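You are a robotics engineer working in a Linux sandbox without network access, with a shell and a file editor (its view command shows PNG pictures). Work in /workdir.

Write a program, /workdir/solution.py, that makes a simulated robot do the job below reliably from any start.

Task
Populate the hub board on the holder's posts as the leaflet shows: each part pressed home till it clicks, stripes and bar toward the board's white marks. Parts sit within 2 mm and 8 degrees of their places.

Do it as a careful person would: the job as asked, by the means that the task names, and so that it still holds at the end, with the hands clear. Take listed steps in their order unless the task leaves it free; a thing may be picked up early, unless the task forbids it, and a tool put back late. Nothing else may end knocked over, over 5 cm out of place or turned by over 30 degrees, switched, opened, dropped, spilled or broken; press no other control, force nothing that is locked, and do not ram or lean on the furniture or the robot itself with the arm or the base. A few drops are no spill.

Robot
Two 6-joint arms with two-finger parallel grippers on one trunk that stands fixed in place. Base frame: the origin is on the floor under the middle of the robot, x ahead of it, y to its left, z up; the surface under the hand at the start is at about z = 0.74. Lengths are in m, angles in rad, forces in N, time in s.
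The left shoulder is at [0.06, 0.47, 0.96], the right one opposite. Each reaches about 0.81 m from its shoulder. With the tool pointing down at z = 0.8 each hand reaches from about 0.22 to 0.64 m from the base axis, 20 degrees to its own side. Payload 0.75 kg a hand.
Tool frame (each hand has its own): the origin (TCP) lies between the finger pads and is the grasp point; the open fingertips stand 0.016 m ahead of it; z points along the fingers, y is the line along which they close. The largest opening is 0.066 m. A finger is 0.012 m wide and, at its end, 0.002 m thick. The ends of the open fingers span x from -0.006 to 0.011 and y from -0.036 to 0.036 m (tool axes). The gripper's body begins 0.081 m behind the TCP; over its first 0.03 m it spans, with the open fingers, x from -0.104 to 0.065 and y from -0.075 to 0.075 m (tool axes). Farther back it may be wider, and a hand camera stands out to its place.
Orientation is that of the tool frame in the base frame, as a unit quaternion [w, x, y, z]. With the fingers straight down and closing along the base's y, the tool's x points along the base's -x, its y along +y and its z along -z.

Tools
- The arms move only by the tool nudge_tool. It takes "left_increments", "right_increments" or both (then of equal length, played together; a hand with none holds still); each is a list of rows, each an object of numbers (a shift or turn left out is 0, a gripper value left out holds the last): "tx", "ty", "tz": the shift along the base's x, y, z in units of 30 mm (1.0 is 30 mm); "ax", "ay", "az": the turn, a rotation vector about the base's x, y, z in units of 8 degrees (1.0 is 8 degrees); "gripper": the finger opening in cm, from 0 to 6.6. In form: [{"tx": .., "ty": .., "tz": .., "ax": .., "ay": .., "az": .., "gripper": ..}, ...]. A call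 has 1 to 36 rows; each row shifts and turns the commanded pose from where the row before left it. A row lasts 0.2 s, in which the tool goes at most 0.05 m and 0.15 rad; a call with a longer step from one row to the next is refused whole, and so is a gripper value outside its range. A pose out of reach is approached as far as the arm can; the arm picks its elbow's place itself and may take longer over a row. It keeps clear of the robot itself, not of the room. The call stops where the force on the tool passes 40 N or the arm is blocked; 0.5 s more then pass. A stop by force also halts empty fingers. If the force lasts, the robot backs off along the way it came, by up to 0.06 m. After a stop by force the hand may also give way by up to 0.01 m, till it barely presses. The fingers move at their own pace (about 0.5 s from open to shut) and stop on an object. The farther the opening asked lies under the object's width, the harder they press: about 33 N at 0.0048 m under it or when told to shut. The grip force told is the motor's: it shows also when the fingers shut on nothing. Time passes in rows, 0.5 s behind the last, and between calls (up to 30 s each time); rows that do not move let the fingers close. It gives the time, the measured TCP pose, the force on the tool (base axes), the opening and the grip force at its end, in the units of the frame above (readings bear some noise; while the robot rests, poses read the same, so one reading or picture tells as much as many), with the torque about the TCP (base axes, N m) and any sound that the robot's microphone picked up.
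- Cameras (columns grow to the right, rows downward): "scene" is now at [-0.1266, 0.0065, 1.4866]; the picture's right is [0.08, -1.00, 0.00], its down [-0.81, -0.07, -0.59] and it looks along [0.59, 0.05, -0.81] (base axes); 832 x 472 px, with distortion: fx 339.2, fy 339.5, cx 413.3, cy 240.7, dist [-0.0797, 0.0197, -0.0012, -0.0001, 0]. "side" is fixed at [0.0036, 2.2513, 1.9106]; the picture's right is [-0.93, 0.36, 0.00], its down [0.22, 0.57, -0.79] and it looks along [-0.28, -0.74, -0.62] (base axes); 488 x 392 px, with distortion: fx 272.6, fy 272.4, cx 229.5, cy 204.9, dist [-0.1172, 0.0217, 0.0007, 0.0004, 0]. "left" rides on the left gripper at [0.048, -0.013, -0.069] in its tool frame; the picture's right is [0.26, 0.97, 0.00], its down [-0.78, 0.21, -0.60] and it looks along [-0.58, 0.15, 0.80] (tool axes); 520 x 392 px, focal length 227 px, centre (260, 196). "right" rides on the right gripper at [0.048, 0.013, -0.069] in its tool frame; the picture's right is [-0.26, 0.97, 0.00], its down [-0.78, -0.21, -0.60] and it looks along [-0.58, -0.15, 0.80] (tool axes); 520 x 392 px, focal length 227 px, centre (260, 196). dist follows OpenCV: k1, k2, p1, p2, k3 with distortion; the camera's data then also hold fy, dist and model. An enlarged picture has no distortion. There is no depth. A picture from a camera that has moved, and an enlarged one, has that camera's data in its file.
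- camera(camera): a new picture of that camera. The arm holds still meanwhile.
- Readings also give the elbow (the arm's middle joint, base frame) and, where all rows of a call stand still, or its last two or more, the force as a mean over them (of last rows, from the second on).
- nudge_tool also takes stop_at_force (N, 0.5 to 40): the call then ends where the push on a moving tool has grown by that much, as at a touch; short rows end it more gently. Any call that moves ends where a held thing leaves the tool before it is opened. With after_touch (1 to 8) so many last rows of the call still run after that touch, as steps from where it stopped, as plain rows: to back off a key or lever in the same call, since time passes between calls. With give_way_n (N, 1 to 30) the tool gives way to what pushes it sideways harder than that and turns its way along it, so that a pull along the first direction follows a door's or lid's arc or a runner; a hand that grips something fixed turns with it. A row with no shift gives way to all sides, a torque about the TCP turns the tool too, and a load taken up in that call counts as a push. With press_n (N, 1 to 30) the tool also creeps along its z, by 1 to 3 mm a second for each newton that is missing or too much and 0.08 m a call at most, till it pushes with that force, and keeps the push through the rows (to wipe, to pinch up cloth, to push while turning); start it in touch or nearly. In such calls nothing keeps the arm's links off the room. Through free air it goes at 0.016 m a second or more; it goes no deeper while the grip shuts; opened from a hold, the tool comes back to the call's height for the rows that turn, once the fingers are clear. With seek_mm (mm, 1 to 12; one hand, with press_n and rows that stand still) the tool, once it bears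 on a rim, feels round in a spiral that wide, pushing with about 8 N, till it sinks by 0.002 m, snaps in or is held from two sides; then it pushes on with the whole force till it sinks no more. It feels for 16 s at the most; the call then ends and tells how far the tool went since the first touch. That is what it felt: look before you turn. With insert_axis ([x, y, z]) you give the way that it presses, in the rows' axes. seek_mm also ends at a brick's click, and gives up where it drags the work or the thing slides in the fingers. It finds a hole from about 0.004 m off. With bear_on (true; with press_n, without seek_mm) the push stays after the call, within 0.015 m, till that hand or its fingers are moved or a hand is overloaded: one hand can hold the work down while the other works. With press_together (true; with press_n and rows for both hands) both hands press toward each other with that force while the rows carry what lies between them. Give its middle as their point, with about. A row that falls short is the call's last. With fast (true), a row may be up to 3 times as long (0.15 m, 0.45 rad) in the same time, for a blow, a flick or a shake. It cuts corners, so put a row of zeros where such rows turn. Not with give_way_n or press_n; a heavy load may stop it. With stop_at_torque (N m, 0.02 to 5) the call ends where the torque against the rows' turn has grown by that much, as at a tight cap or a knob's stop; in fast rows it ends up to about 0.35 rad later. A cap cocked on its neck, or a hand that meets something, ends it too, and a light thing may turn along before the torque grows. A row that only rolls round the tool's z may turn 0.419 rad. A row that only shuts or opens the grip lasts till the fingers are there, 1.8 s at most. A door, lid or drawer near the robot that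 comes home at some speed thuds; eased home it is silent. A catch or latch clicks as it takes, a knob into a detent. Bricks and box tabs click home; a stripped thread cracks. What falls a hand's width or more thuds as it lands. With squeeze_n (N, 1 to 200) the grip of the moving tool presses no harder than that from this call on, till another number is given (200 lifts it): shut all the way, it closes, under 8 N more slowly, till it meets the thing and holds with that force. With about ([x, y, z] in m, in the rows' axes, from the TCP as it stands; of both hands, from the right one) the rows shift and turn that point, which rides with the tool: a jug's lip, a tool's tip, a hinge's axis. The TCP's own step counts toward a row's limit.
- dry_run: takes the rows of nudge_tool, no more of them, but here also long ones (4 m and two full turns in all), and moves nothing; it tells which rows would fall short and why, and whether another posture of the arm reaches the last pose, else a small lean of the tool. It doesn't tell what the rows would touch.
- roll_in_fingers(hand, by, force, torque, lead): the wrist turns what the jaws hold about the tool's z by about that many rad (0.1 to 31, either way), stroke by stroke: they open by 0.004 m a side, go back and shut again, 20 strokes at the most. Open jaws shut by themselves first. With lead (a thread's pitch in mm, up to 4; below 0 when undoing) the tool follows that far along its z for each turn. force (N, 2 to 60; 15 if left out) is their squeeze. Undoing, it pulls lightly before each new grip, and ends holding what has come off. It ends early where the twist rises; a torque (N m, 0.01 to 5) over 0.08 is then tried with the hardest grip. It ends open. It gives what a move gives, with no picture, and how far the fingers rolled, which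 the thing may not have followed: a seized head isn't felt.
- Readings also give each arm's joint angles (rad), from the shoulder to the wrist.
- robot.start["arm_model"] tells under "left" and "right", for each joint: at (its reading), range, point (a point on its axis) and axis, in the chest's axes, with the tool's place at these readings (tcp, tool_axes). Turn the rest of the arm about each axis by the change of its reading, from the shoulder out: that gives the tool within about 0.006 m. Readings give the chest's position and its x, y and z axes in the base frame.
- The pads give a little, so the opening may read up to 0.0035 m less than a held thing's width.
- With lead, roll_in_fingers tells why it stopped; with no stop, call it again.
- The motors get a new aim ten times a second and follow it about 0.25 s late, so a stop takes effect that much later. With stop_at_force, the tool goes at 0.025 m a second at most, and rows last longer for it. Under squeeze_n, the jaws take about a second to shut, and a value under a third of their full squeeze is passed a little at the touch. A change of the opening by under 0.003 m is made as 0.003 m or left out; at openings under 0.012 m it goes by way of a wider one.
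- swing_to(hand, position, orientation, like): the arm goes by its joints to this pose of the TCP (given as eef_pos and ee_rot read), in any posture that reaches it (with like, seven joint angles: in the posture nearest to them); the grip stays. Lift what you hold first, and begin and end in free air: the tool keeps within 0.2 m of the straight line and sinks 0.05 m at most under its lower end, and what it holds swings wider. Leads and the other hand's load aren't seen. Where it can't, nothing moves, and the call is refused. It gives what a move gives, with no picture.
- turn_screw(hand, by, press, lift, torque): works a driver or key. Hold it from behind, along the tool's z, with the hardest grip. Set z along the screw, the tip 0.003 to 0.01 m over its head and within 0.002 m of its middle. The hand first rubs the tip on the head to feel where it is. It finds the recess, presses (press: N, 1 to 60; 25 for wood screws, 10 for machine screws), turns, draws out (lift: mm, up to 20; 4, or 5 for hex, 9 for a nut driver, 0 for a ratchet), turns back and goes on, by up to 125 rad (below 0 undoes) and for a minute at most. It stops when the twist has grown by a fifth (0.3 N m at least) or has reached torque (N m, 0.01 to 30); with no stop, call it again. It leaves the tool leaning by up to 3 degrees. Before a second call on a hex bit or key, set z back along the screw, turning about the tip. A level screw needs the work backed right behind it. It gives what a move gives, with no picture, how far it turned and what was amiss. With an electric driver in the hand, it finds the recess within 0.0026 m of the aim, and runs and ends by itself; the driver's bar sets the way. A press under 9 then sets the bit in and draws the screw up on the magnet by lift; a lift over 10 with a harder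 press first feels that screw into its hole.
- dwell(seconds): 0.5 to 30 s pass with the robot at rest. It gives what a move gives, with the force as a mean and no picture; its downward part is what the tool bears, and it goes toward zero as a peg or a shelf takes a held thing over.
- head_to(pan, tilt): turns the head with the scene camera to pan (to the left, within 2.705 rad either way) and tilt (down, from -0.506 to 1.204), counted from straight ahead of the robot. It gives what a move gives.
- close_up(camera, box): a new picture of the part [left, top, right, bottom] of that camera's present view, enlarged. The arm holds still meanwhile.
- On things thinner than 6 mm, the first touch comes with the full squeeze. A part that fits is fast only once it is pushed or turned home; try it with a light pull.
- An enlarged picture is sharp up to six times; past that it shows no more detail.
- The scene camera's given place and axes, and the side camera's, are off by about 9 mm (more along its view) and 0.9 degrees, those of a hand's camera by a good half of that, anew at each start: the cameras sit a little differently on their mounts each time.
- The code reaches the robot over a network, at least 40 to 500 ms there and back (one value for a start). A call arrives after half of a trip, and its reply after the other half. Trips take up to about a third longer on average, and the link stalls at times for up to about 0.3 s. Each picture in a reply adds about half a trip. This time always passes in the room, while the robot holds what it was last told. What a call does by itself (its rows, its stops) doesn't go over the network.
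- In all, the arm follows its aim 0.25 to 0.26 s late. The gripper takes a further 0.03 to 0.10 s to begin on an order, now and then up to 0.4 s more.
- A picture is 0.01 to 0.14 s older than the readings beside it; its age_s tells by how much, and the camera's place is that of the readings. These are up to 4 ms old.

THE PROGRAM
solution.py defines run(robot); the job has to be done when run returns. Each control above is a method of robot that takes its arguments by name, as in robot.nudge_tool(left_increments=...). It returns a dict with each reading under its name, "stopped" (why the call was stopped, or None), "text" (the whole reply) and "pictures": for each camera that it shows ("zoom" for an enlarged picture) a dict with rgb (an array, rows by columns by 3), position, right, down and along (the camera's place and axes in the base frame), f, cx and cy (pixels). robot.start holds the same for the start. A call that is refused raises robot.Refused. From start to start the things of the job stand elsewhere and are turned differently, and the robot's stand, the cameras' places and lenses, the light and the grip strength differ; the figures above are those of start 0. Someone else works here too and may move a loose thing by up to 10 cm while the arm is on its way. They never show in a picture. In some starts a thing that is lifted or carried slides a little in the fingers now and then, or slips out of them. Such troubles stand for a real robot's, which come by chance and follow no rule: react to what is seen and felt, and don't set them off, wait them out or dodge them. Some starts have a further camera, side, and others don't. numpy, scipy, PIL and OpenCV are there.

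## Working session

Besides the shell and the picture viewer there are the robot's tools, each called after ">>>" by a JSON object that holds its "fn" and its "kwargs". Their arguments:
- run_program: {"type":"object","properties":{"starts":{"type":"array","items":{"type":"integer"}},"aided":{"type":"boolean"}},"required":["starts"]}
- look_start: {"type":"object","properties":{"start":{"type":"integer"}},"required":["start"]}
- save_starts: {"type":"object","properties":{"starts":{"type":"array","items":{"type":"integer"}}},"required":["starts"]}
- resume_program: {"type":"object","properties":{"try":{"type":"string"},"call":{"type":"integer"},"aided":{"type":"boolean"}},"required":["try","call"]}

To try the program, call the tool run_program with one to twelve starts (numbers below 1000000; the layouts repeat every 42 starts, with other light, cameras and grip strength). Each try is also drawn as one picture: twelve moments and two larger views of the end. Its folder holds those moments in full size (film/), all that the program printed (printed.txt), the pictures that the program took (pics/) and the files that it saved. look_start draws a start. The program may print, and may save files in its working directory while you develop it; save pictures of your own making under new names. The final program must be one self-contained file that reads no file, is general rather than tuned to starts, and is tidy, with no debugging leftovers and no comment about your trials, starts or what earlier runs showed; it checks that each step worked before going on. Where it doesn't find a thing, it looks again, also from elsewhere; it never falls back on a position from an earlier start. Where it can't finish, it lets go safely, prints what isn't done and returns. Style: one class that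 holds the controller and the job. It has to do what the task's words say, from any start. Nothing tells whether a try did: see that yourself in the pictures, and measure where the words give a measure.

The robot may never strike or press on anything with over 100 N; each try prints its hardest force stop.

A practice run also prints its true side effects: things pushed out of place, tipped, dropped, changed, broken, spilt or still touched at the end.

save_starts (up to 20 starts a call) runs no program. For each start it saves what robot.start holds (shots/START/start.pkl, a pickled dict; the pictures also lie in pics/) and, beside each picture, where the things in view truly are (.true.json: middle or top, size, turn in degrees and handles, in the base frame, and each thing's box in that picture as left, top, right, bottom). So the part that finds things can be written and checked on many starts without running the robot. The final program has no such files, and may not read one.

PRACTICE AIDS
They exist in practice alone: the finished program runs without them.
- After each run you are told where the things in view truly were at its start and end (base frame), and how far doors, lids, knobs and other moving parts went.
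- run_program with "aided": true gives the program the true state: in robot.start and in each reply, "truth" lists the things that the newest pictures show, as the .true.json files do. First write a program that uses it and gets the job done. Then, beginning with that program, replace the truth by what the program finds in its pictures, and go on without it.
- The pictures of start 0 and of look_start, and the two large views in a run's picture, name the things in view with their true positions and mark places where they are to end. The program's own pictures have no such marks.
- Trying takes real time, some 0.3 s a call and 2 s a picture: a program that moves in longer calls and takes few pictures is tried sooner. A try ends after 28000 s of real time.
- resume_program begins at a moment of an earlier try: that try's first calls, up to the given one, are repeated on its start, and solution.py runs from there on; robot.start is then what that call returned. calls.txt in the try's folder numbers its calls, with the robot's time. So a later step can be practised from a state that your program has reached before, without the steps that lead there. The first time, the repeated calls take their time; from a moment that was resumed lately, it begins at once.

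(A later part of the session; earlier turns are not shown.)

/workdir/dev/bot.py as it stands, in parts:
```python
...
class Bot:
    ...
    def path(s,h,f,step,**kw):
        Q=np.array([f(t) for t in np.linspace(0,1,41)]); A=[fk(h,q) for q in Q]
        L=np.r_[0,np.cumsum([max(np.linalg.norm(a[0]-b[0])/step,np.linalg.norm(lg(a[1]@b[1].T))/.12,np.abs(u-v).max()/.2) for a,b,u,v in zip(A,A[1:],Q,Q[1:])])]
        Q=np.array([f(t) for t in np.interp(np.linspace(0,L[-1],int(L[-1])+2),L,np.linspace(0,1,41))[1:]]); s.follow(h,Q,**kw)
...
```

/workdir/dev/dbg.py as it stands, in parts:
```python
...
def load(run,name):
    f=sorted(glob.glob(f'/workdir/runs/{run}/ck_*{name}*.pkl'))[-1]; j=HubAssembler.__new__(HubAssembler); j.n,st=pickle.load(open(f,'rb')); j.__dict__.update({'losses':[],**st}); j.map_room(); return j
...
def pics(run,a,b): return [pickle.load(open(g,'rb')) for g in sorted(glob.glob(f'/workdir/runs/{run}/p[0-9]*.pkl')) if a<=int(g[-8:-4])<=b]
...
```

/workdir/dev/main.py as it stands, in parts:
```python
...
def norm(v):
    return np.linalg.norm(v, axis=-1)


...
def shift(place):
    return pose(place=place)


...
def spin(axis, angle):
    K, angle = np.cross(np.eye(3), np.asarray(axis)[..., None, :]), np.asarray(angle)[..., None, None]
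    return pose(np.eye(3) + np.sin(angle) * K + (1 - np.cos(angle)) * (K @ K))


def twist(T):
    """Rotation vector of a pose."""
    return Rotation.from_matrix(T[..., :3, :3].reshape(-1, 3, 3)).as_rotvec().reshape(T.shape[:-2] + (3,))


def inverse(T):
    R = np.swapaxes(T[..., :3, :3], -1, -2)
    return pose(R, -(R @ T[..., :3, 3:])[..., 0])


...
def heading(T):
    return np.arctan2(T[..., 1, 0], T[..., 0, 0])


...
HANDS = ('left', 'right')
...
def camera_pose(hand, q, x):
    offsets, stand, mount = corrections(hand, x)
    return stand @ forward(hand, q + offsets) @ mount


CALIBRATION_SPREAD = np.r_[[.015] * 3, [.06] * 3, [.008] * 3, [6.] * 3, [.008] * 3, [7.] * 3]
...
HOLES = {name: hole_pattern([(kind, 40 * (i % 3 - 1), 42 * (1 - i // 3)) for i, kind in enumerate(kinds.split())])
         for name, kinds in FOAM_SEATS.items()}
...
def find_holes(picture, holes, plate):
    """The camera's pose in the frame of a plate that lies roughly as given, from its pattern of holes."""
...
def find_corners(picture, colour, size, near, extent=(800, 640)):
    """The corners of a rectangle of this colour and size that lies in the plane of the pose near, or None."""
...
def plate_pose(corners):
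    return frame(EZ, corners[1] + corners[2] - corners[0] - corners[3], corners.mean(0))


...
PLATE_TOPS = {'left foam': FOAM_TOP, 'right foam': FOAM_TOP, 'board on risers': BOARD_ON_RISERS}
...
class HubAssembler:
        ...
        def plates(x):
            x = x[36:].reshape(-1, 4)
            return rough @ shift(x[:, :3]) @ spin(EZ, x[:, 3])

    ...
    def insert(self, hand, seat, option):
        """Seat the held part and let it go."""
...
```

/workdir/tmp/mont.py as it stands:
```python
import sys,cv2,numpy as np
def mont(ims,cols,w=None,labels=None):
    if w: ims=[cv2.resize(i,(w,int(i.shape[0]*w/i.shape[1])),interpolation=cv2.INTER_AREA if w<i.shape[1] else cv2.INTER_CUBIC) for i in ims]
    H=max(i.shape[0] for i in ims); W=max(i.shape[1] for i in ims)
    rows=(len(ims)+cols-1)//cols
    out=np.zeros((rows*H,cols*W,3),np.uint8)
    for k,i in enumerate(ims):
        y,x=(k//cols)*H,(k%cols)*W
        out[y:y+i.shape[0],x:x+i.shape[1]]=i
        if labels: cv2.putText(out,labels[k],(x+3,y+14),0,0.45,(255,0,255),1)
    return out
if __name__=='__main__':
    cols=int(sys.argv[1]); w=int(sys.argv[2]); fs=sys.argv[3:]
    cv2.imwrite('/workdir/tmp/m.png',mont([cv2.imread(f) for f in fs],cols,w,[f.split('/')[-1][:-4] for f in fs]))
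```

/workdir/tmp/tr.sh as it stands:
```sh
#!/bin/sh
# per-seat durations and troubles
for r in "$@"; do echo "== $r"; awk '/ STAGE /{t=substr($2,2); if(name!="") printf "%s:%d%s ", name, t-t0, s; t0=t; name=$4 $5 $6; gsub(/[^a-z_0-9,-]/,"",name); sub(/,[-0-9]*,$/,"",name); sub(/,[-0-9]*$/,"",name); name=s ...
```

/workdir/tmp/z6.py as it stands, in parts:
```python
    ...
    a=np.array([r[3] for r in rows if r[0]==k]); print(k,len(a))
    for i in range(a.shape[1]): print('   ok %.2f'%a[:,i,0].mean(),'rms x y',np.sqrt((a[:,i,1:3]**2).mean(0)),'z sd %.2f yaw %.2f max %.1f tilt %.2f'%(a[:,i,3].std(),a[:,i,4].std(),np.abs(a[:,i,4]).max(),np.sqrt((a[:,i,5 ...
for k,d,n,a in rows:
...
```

View /workdir/tmp/m.png

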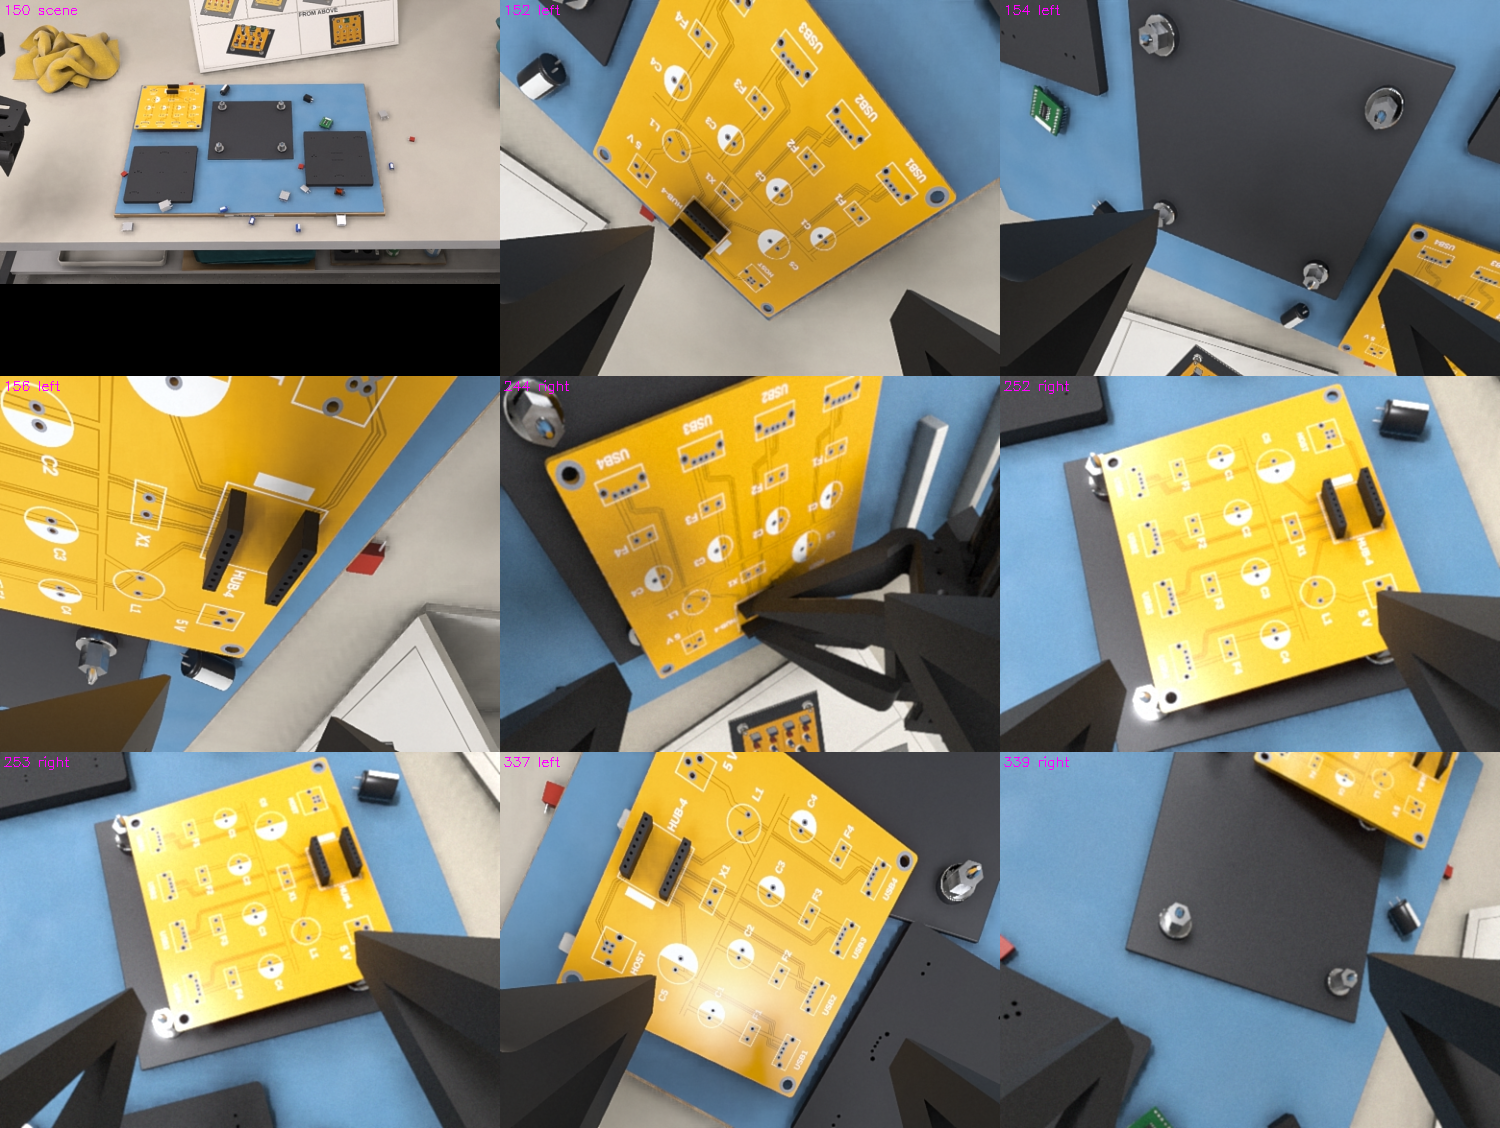

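```bash
cd /workdir; cat > tmp/a3.py <<'E'
import sys; sys.path.insert(0,'/workdir/dev')
from dbg import *
import os
def sights_of(run):
    f=f'/workdir/tmp/sights_{run}.pkl'
    if os.path.exists(f): return pickle.load(open(f,'rb'))
    j=load(run,'calibrate'); S=[]
    for p in pics(run,0,j.n):
        if p.hand in HANDS and p.gap>60:
            name=min(PLATE_TOPS,key=lambda k:norm(j.plates[k][:3,3]-p.point))
            p.camera=camera_pose(p.hand,p.q,j.arms[p.hand].calibration)
            found=find_holes(p,HOLES[name],j.plates[name])
            if found: S.append(Record(n=p.n,hand=p.hand,name=name,q=p.q,seen=inverse(found.camera)@shift(found.centre),centre=found.centre,score=found.score/len(HOLES[name])))
            else: print('miss',p.n,p.hand,name)
    pickle.dump(S,open(f,'wb')); return S
if __name__=='__main__':
  for run in sys.argv[1:]:
    j=load(run,'calibrate'); S=sights_of(run)
    for h in HANDS: print(h,j.arms[h].calibration/CALIBRATION_SPREAD)
    for s in S:
        D=inverse(j.plates[s.name]@shift(s.centre))@camera_pose(s.hand,s.q,j.arms[s.hand].calibration)@s.seen
        print(s.n,s.hand,s.name,'%.2f'%s.score,D[:3,3],twist(D)*1e3,s.q)
    for k in PLATE_TOPS: print(k,j.plates[k][:3,3],np.degrees(heading(j.plates[k])))
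E
python3 tmp/a3.py 046_start158
```

```text
left [ 0.73 -0.05 -0.28 -1.97  0.3  -0.22  0.16  0.07  0.07  0.1  -0.83 -0.01 -0.07  0.07 -0.35  0.06 -0.75  0.07]
right [-0.75 -0.2  -0.24  0.85  0.07 -0.47  0.07  0.12 -0.06 -0.12 -0.02  0.38  0.1  -0.08 -0.28  0.73 -0.05  0.08]
7 left left foam 0.89 [-0.99 -0.57 -1.34] [ 15.99 -12.68   5.37] [0.33 0.56 1.37 0.46 1.34 0.98]
10 left board on risers 0.86 [ 1.57  0.63 -0.68] [-11.05   3.27  -0.81] [ 1.01  0.72  1.6  -1.2   1.04 -1.88]
12 left left foam 0.82 [0.59 3.19 0.09] [ 22.25 -13.68  14.86] [ 0.12  0.25  2.03  0.93  0.92 -2.23]
14 left right foam 0.64 [-0.2   9.87  4.06] [ 10.68 -10.59   4.27] [ 1.11  0.73  1.26 -0.55  0.62 -0.19]
16 left left foam 0.87 [-2.85  4.38 -0.7 ] [ -4.9  -12.17  -6.22] [ 1.12  0.91  1.05 -0.57  1.74  0.26]
18 left left foam 0.88 [ 2.   -1.67  1.13] [ 16.96 -16.91  10.2 ] [0.1  0.89 1.09 0.82 1.72 1.96]
20 left board on risers 0.95 [-0.33 -0.48  0.11] [4.64 7.14 3.12] [0.22 0.28 2.22 2.13 0.41 1.87]
22 left board on risers 0.94 [ 1.82 -0.99  0.24] [23.4  -4.54  7.95] [0.02 0.67 1.39 0.95 1.17 0.41]
24 left left foam 0.86 [-1.25  0.29 -2.2 ] [ 3.   -0.84  2.1 ] [ 1.1   0.13  2.33 -1.06  0.67  2.77]
26 left left foam 0.85 [-1.86  1.31 -0.99] [ 5.08 -5.95 -1.49] [ 1.08  0.22  2.1  -0.73  0.86  1.67]
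28 left board on risers 0.91 [1.17 0.2  0.82] [10.98 -6.76 -8.14] [ 0.68  0.31  1.91 -0.67  0.52  1.03]
30 left board on risers 0.86 [1.11 0.05 0.75] [10.44 -6.31 -8.57] [ 0.68  0.31  1.91 -0.69  0.52  1.05]
32 left board on risers 0.93 [1.07 0.02 0.98] [10.66 -6.39 -8.68] [ 0.68  0.31  1.91 -0.68  0.53  1.05]
39 right right foam 0.96 [ 0.56  0.23 -0.54] [  7.54 -20.36  -0.29] [0.31 0.71 1.21 0.64 1.32 2.28]
41 right right foam 0.83 [ 0.34 -0.36  0.02] [ 2.44 14.84  5.65] [ 1.28  0.9   1.07 -0.93  1.53  0.06]
43 right right foam 0.94 [-0.74  0.92  0.93] [12.29 12.94 -1.71] [ 0.58  0.18  2.23  1.31  0.3  -0.98]
45 right left foam 0.96 [ 0.23 -0.33 -0.94] [  5.42  -8.31 -17.74] [ 1.22  0.8   1.19 -0.74  0.48 -2.44]
47 right right foam 0.97 [-0.12 -0.84  0.03] [ 2.9   5.9  -8.95] [ 0.25  0.91  1.07  0.78  1.55 -0.53]
49 right left foam 0.91 [ 0.62  0.1  -0.69] [  9.27  -1.58 -21.84] [0.86 0.8  1.47 1.62 0.57 0.17]
51 right right foam 0.96 [-0.1   1.16  0.64] [  1.57 -13.04  -5.78] [0.54 0.2  2.22 1.38 0.35 1.67]
53 right right foam 0.74 [ 0.03 -0.2   0.43] [23.12 -1.76  0.33] [ 1.22  0.76  1.2  -0.77  1.38  2.68]
55 right right foam 0.74 [-0.18 -0.27  0.56] [22.63 -2.43 -0.52] [ 1.22  0.77  1.2  -0.78  1.38  2.7 ]
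57 right left foam 0.90 [ 0.34 -0.52 -0.24] [15.65 13.79 -9.64] [ 1.23  0.8   1.13 -0.55  0.61  1.5 ]
59 right left foam 0.90 [ 0.48 -0.52 -0.11] [14.95 13.   -9.3 ] [ 1.23  0.81  1.12 -0.58  0.6   1.53]
61 right left foam 0.89 [ 0.18 -0.4  -0.16] [15.37 13.17 -9.66] [ 1.23  0.81  1.11 -0.56  0.61  1.5 ]
left foam [423.46 200.63 757.8 ] -89.6954305342819
right foam [ 456.34 -100.47  757.8 ] -90.22701745721908
board on risers [572.97 206.05 765.6 ] -89.23666542200212
```

```bash
cd /workdir; cat > tmp/a4.py <<'E'
from a3 import *
def fit(j,sights,nf=(3,8),spreads=CALIBRATION_SPREAD,verbose=False):
    names = list(PLATE_TOPS)
    rough = j.plates['mat'] @ np.array(list(KIT_PLACES.values()))
    spread = np.r_[spreads, spreads, np.tile([25, 25, .2, .05], len(names))]
    def plates(x):
        x = x[36:].reshape(-1, 4)
        return rough @ shift(x[:, :3]) @ spin(EZ, x[:, 3])
    def res(x):
        out=[]
        for i, hand in enumerate(HANDS):
            own = [sight for sight in sights if sight.hand == hand]
            seen = camera_pose(hand, np.array([s.q for s in own]), x[18 * i:18 * i + 18]) @ [s.seen for s in own]
            out.append(inverse(plates(x)[[names.index(s.name) for s in own]] @ shift([s.centre for s in own])) @ seen)
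        return np.concatenate(out)
    def misfit(scaled):
        D=res(scaled*spread)
        return np.r_[scaled/3,D[:, :3, 3].ravel() / .9, twist(D).ravel() / .009]
    start = least_squares(misfit, np.zeros(len(spread)), max_nfev=nf[0]).x
    r = least_squares(misfit, start, loss='soft_l1', max_nfev=nf[1]); x=r.x * spread
    return x,res(x),r.cost,plates(x)
if __name__=='__main__':
  for run in sys.argv[1:]:
    j=load(run,'calibrate'); S=sights_of(run)
    for nf in ((3,8),(30,80)):
        x,D,c,P=fit(j,S,nf)
        L=np.array([s.hand=='left' for s in S])
        print(run,'cost %.0f'%c,'rms L',np.sqrt((D[L,:3,3]**2).mean(0)),'R',np.sqrt((D[~L,:3,3]**2).mean(0)),'max %.1f'%norm(D[:,:3,3]).max(),'j4 %.3f %.3f'%(x[3],x[21]),'board',P[2,:2,3],'min score %.2f'%min(s.score for s in S))
E
cd tmp; python3 a4.py $(cd ../runs; ls -d 046_*) | grep -v miss
```

```text
046_start127 cost 4 rms L [0.15 0.19 0.18] R [0.43 0.33 0.31] max 1.4 j4 -0.058 0.084 board [510.43 256.28] min score 0.71
046_start127 cost 4 rms L [0.15 0.19 0.18] R [0.43 0.33 0.31] max 1.4 j4 -0.058 0.084 board [510.43 256.28] min score 0.71
046_start130 cost 3 rms L [0.19 0.12 0.3 ] R [0.11 0.13 0.16] max 0.8 j4 0.011 0.007 board [518.44 191.82] min score 0.60
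046_start130 cost 3 rms L [0.19 0.12 0.3 ] R [0.11 0.13 0.16] max 0.8 j4 0.011 0.007 board [518.44 191.82] min score 0.60
046_start131 cost 2 rms L [0.15 0.17 0.18] R [0.15 0.09 0.14] max 0.5 j4 -0.079 -0.090 board [515.15 247.42] min score 0.68
046_start131 cost 2 rms L [0.15 0.17 0.18] R [0.15 0.09 0.14] max 0.5 j4 -0.079 -0.090 board [515.15 247.42] min score 0.68
046_start134 cost 2 rms L [0.17 0.15 0.23] R [0.1  0.1  0.14] max 0.6 j4 0.025 0.032 board [509.83 146.72] min score 0.69
046_start134 cost 2 rms L [0.17 0.15 0.23] R [0.1  0.1  0.14] max 0.6 j4 0.025 0.032 board [509.83 146.72] min score 0.69
046_start137 cost 3 rms L [0.35 0.27 0.27] R [0.12 0.12 0.14] max 1.0 j4 0.055 0.002 board [558.1  195.33] min score 0.64
046_start137 cost 3 rms L [0.35 0.27 0.27] R [0.12 0.12 0.14] max 1.0 j4 0.055 0.002 board [558.1  195.33] min score 0.64
046_start146 cost 3 rms L [0.16 0.13 0.18] R [0.15 0.25 0.35] max 1.0 j4 -0.018 -0.036 board [564.12 193.96] min score 0.70
046_start146 cost 3 rms L [0.16 0.13 0.18] R [0.15 0.25 0.35] max 1.0 j4 -0.018 -0.036 board [564.12 193.96] min score 0.70
046_start150 cost 7 rms L [0.17 0.21 0.18] R [0.23 0.18 0.35] max 0.7 j4 0.035 0.099 board [564.48 151.66] min score 0.60
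046_start150 cost 4 rms L [0.2  0.14 0.15] R [0.23 0.19 0.25] max 0.6 j4 0.036 0.098 board [564.11 151.29] min score 0.60
046_start151 cost 3 rms L [0.17 0.15 0.13] R [0.22 0.2  0.17] max 0.5 j4 0.014 -0.008 board [568.43 140.18] min score 0.65
046_start151 cost 3 rms L [0.17 0.15 0.13] R [0.22 0.2  0.17] max 0.5 j4 0.014 -0.008 board [568.43 140.18] min score 0.65
046_start153 cost 2 rms L [0.12 0.11 0.11] R [0.14 0.12 0.2 ] max 0.6 j4 -0.019 0.040 board [566.93 196.49] min score 0.67
046_start153 cost 2 rms L [0.12 0.11 0.11] R [0.14 0.12 0.2 ] max 0.6 j4 -0.019 0.040 board [566.93 196.49] min score 0.67
046_start158 cost 4 rms L [0.22 0.27 0.29] R [0.18 0.15 0.21] max 0.9 j4 -0.121 0.052 board [562.32 204.58] min score 0.64
046_start158 cost 4 rms L [0.22 0.27 0.29] R [0.18 0.15 0.21] max 0.9 j4 -0.121 0.052 board [562.42 204.45] min score 0.64
046_start162 cost 3 rms L [0.13 0.08 0.22] R [0.2  0.32 0.15] max 0.7 j4 0.001 0.035 board [514.82 146.29] min score 0.62
046_start162 cost 3 rms L [0.13 0.08 0.22] R [0.2  0.32 0.15] max 0.7 j4 0.001 0.035 board [514.82 146.29] min score 0.62
046_start167 cost 3 rms L [0.19 0.13 0.17] R [0.11 0.21 0.19] max 0.5 j4 0.047 0.004 board [519.02  44.9 ] min score 0.66
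046_start167 cost 3 rms L [0.19 0.13 0.17] R [0.11 0.21 0.19] max 0.5 j4 0.047 0.004 board [519.02  44.9 ] min score 0.66
```

```bash
cd /workdir/tmp; cat > a5.py <<'E'
from a4 import *
for run in sys.argv[1:]:
    j=load(run,'calibrate'); S=sights_of(run)
    p=[p for p in pics(run,0,8) if p.hand=='scene'][1]; table=shift([450, 0, MAT_TOP]) @ spin(EZ, -np.pi / 2)
    P0=j.plates['board on risers'][:2,3]
    R=np.array([(inverse(j.plates[s.name]@shift(s.centre))@camera_pose(s.hand,s.q,j.arms[s.hand].calibration)@s.seen)[:3,3] for s in S])
    j.plates['mat']=plate_pose(find_corners(p,'mat',MAT_SIZE,table))
    print(run,'online',P0,'max res %.1f'%norm(R).max())
    for nf in ((3,8),(10,8),(30,80)):
        x,D,c,P=fit(j,S,nf)
        print('   cost %.1f'%c,'max %.1f'%norm(D[:,:3,3]).max(),'j4 %.3f %.3f'%(x[3],x[21]),'board',P[2,:2,3])
E
python3 a5.py $(cd ../runs; ls -d 046_*)
```

```text
046_start127 online [510.78 255.53] max res 1.4
   cost 4.2 max 1.4 j4 -0.058 0.084 board [510.75 255.48]
   cost 4.2 max 1.4 j4 -0.058 0.084 board [510.75 255.48]
   cost 4.2 max 1.4 j4 -0.058 0.084 board [510.75 255.48]
046_start130 online [518.07 192.88] max res 0.8
   cost 2.7 max 0.8 j4 0.011 0.007 board [518.11 192.9 ]
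   cost 2.7 max 0.8 j4 0.011 0.007 board [518.11 192.9 ]
   cost 2.7 max 0.8 j4 0.011 0.007 board [518.11 192.9 ]
046_start131 online [515.28 248.31] max res 0.5
   cost 2.5 max 0.5 j4 -0.079 -0.090 board [515.33 248.35]
   cost 2.5 max 0.5 j4 -0.079 -0.090 board [515.33 248.35]
   cost 2.5 max 0.5 j4 -0.079 -0.090 board [515.33 248.35]
046_start134 online [509.77 145.84] max res 0.6
   cost 1.7 max 0.6 j4 0.025 0.032 board [509.77 145.85]
   cost 1.7 max 0.6 j4 0.025 0.032 board [509.77 145.85]
   cost 1.7 max 0.6 j4 0.025 0.032 board [509.77 145.85]
046_start137 online [558.51 197.22] max res 1.0
   cost 3.2 max 1.0 j4 0.055 0.002 board [558.18 196.99]
   cost 3.2 max 1.0 j4 0.055 0.002 board [558.18 196.99]
   cost 3.2 max 1.0 j4 0.055 0.002 board [558.18 196.99]
046_start146 online [562.55 196.17] max res 0.9
   cost 3.4 max 1.0 j4 -0.018 -0.036 board [562.56 196.14]
   cost 3.4 max 1.0 j4 -0.018 -0.036 board [562.56 196.14]
   cost 3.4 max 1.0 j4 -0.018 -0.036 board [562.56 196.14]
046_start150 online [564.79 150.73] max res 0.8
   cost 6.9 max 0.7 j4 0.035 0.099 board [564.75 150.7 ]
   cost 3.5 max 0.6 j4 0.036 0.098 board [564.39 150.26]
   cost 3.5 max 0.6 j4 0.036 0.098 board [564.39 150.26]
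046_start151 online [567.45 139.32] max res 0.6
   cost 2.6 max 0.5 j4 0.014 -0.008 board [567.51 139.32]
   cost 2.6 max 0.5 j4 0.014 -0.008 board [567.51 139.32]
   cost 2.6 max 0.5 j4 0.014 -0.008 board [567.51 139.32]
046_start153 online [565.61 197.5 ] max res 0.6
   cost 1.7 max 0.6 j4 -0.019 0.040 board [565.61 197.5 ]
   cost 1.7 max 0.6 j4 -0.019 0.040 board [565.61 197.5 ]
   cost 1.7 max 0.6 j4 -0.019 0.040 board [565.61 197.5 ]
046_start158 online [572.97 206.05] max res 10.7
   cost 57.8 max 6.4 j4 -0.119 0.051 board [570.88 203.03]
   cost 4.2 max 0.9 j4 -0.121 0.052 board [565.18 201.3 ]
   cost 4.2 max 0.9 j4 -0.121 0.052 board [565.18 201.3 ]
046_start162 online [515.69 147.12] max res 0.7
   cost 2.6 max 0.7 j4 0.001 0.035 board [515.7  147.11]
   cost 2.6 max 0.7 j4 0.001 0.035 board [515.7  147.11]
   cost 2.6 max 0.7 j4 0.001 0.035 board [515.7  147.11]
046_start167 online [518.73  45.43] max res 0.5
   cost 2.5 max 0.5 j4 0.047 0.004 board [518.76  45.37]
   cost 2.5 max 0.5 j4 0.047 0.004 board [518.76  45.37]
   cost 2.5 max 0.5 j4 0.047 0.004 board [518.76  45.37]
```

```bash
cd /workdir; cat runs/04[2-6]_*/log.txt 2>/dev/null | grep TROUBLE | cut -d' ' -f4- | sed 's/[0-9.]\+/N/g' | sort | uniq -c | sort -rn; ls -d runs/04[2-6]_* | wc -l; tmp/tr.sh $(cd runs; ls -d 046_*)
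```

```text
     76 the board is not where it was
     62 the holder is not in sight
     34 no crystal is within reach
     14 the right hand does not get to its place
     12 the right fingers missed
     12 no coil is within reach
     12 a fuse cannot be handed over as it is held
     10 the left fingers missed
      8 the left hand does not get to its place
      7 the left arm fell short: stopped in row N (left hand): the held thing left the tool; the commanded pose is now the measured one
      5 the hold of a usb does not suit its seat
      4 the right arm fell short: stopped in row N (right hand): the held thing left the tool; the commanded pose is now the measured one
      4 the left arm fell short: stopped in row N (left hand): the force on the tool passed its limit at N N (the readings are from after the stop); the commanded pose is now the measured one
      4 the hold of a fuse does not suit its seat
      4 a usb is not where it was
      4 a small_cap cannot be handed over as it is held
      4 a chip does not go into its holes
      3 the right arm fell short: stopped in row N (right hand): the force on the tool passed its limit at N N (the readings are from after the stop); the commanded pose is now the measured one
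      3 the hold of a coil does not suit its seat
      3 a small_cap is not where it was
      3 a fuse is not where it was
      2 the right arm fell short: stopped in row N (left hand): the held thing left the tool; the commanded pose is now the measured one
      2 the hold of a small_cap does not suit its seat
      2 the hold of a host does not suit its seat
      2 a jack cannot be handed over as it is held
      2 a coil is not where it was
      1 the left arm fell short: stopped in row N (right hand): the held thing left the tool; the commanded pose is now the measured one
      1 a usb does not go into its holes
      1 a large_cap is not where it was
      1 a fuse does not go into its holes
      1 a crystal cannot be handed over as it is held
      1 a chip is not where it was
      1 a chip cannot be handed over as it is held
29
== 046_start127
calib:490 chip,0,:177p cryst0,:173ph fuse,42,:114h fuse,14,:127h fuse,-14,:211ph fuse,-42,:211ph small42,:159h small14,:331ph!ph small-14,:127p small-42,:188ph coil,30,:143h large-30,:127h jack,37,:215ph host,-37,:126h usb,442,:135h usb,114,:153h usb,--14,:129h usb,--42,:240ph inspe:19
== 046_start130
calib:547 chip,0,:158p cryst0,:126h fuse,42,:170h!h fuse,14,:113h fuse,-14,:122h!h fuse,-42,:196ph small42,:68 small14,:122h small-14,:105h small-42,:304pph coil,30,:160h large-30,:107h jack,37,:110h host,-37,:192ph usb,442,:135h usb,114,:150h usb,--14,:127h usb,--42,:192ph inspe:18
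== 046_start131
calib:554 chip,0,:159p cryst0,:203ph fuse,42,:177ph fuse,14,:97h fuse,-14,:87h fuse,-42,:296!pph small42,:79 small14,:179ph small-14,:167ph small-42,:152ph coil,30,:204p large-30,:189ph jack,37,:109h host,-37,:146h usb,442,:128h usb,114,:109h usb,--14,:126h usb,--42,:177h inspe:20
== 046_start134
calib:551 chip,0,:89 cryst0,:125h fuse,-14,:92h fuse,14,:148h fuse,-42,:127h fuse,42,:214h!ph!h small-14,:131h small14,:113h small-42,:165ph small42,:185pp large-30,:104h coil,30,:124h host,-37,:108h jack,37,:242hph usb,--14,:114h usb,114,:130h usb,--42,:122h usb,442,:114h inspe:20
== 046_start137
calib:542 chip,0,:200p! cryst0,:175ph fuse,42,:104h fuse,14,:194ph fuse,-14,:179ph fuse,-42,:211ph small42,:89h small14,:196ph small-14,:139!h small-42,:135p coil,30,:147h large-30,:108h jack,37,:195ph host,-37,:192ph usb,442,:136h usb,114,:108h usb,--14,:130h usb,--42,:154h inspe:26
== 046_start146
calib:546 chip,0,:143p cryst0,:176h fuse,42,:112h fuse,14,:143h fuse,-14,:282pph!h fuse,-42,:180ph small42,:171ph small14,:202ph small-14,:177ph small-42,:169ph coil,30,:142h large-30,:128h jack,37,:135h host,-37,:343h!!!p usb,442,:192h!! usb,114,:502!!!h usb,--14,:258!!h usb,--42,:315h!ph!h inspe:34
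== 046_start150
calib:632p chip,0,:116p cryst0,:101h fuse,14,:106 fuse,-14,:99h fuse,42,:172ph fuse,-42,:181ph small14,:109h small-14,:108h small42,:62 small-42,:199ph coil,30,:158p large-30,:168ph jack,37,:82 host,-37,:129h usb,114,:137h usb,--14,:130h usb,442,:203ph usb,--42,:224ph inspe:17
== 046_start151
calib:481 chip,0,:1111pppppppppppppppppp
== 046_start153
calib:537 chip,0,:159p cryst0,:142h fuse,42,:189hp fuse,14,:121h fuse,-14,:252ph!h fuse,-42,:232ph!h small42,:107h small14,:107h small-14,:188ph small-42,:166ph coil,30,:131h large-30,:122h jack,37,:202ph host,-37,:86 usb,442,:141h usb,114,:139h usb,--14,:125h usb,--42,:134h inspe:23
== 046_start158
calib:1204!!!!!!!!!!!!
== 046_start162
calib:567 chip,0,:187p cryst0,:181h fuse,-14,:112h fuse,14,:222hp fuse,-42,:129h fuse,42,:311ph!h!h!h small-14,:71 small14,:105h small-42,:206ph!h small42,:155p large-30,:149h coil,30,:149h host,-37,:152h jack,37,:93 usb,--14,:106 usb,114,:150h usb,--42,:137h usb,442,:150h inspe:24
== 046_start167
calib:637 chip,0,:63 cryst0,:202ph fuse,-42,:98h fuse,-14,:99h fuse,14,:145ph fuse,42,:221!!ph small-42,:162!!! small-14,:106h small14,:180pp small42,:131p large-30,:58 coil,30,:76 host,-37,:104h jack,37,:216!ph usb,--42,:106h usb,--14,:115h usb,114,:119h usb,442,:194ph inspe:19
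```

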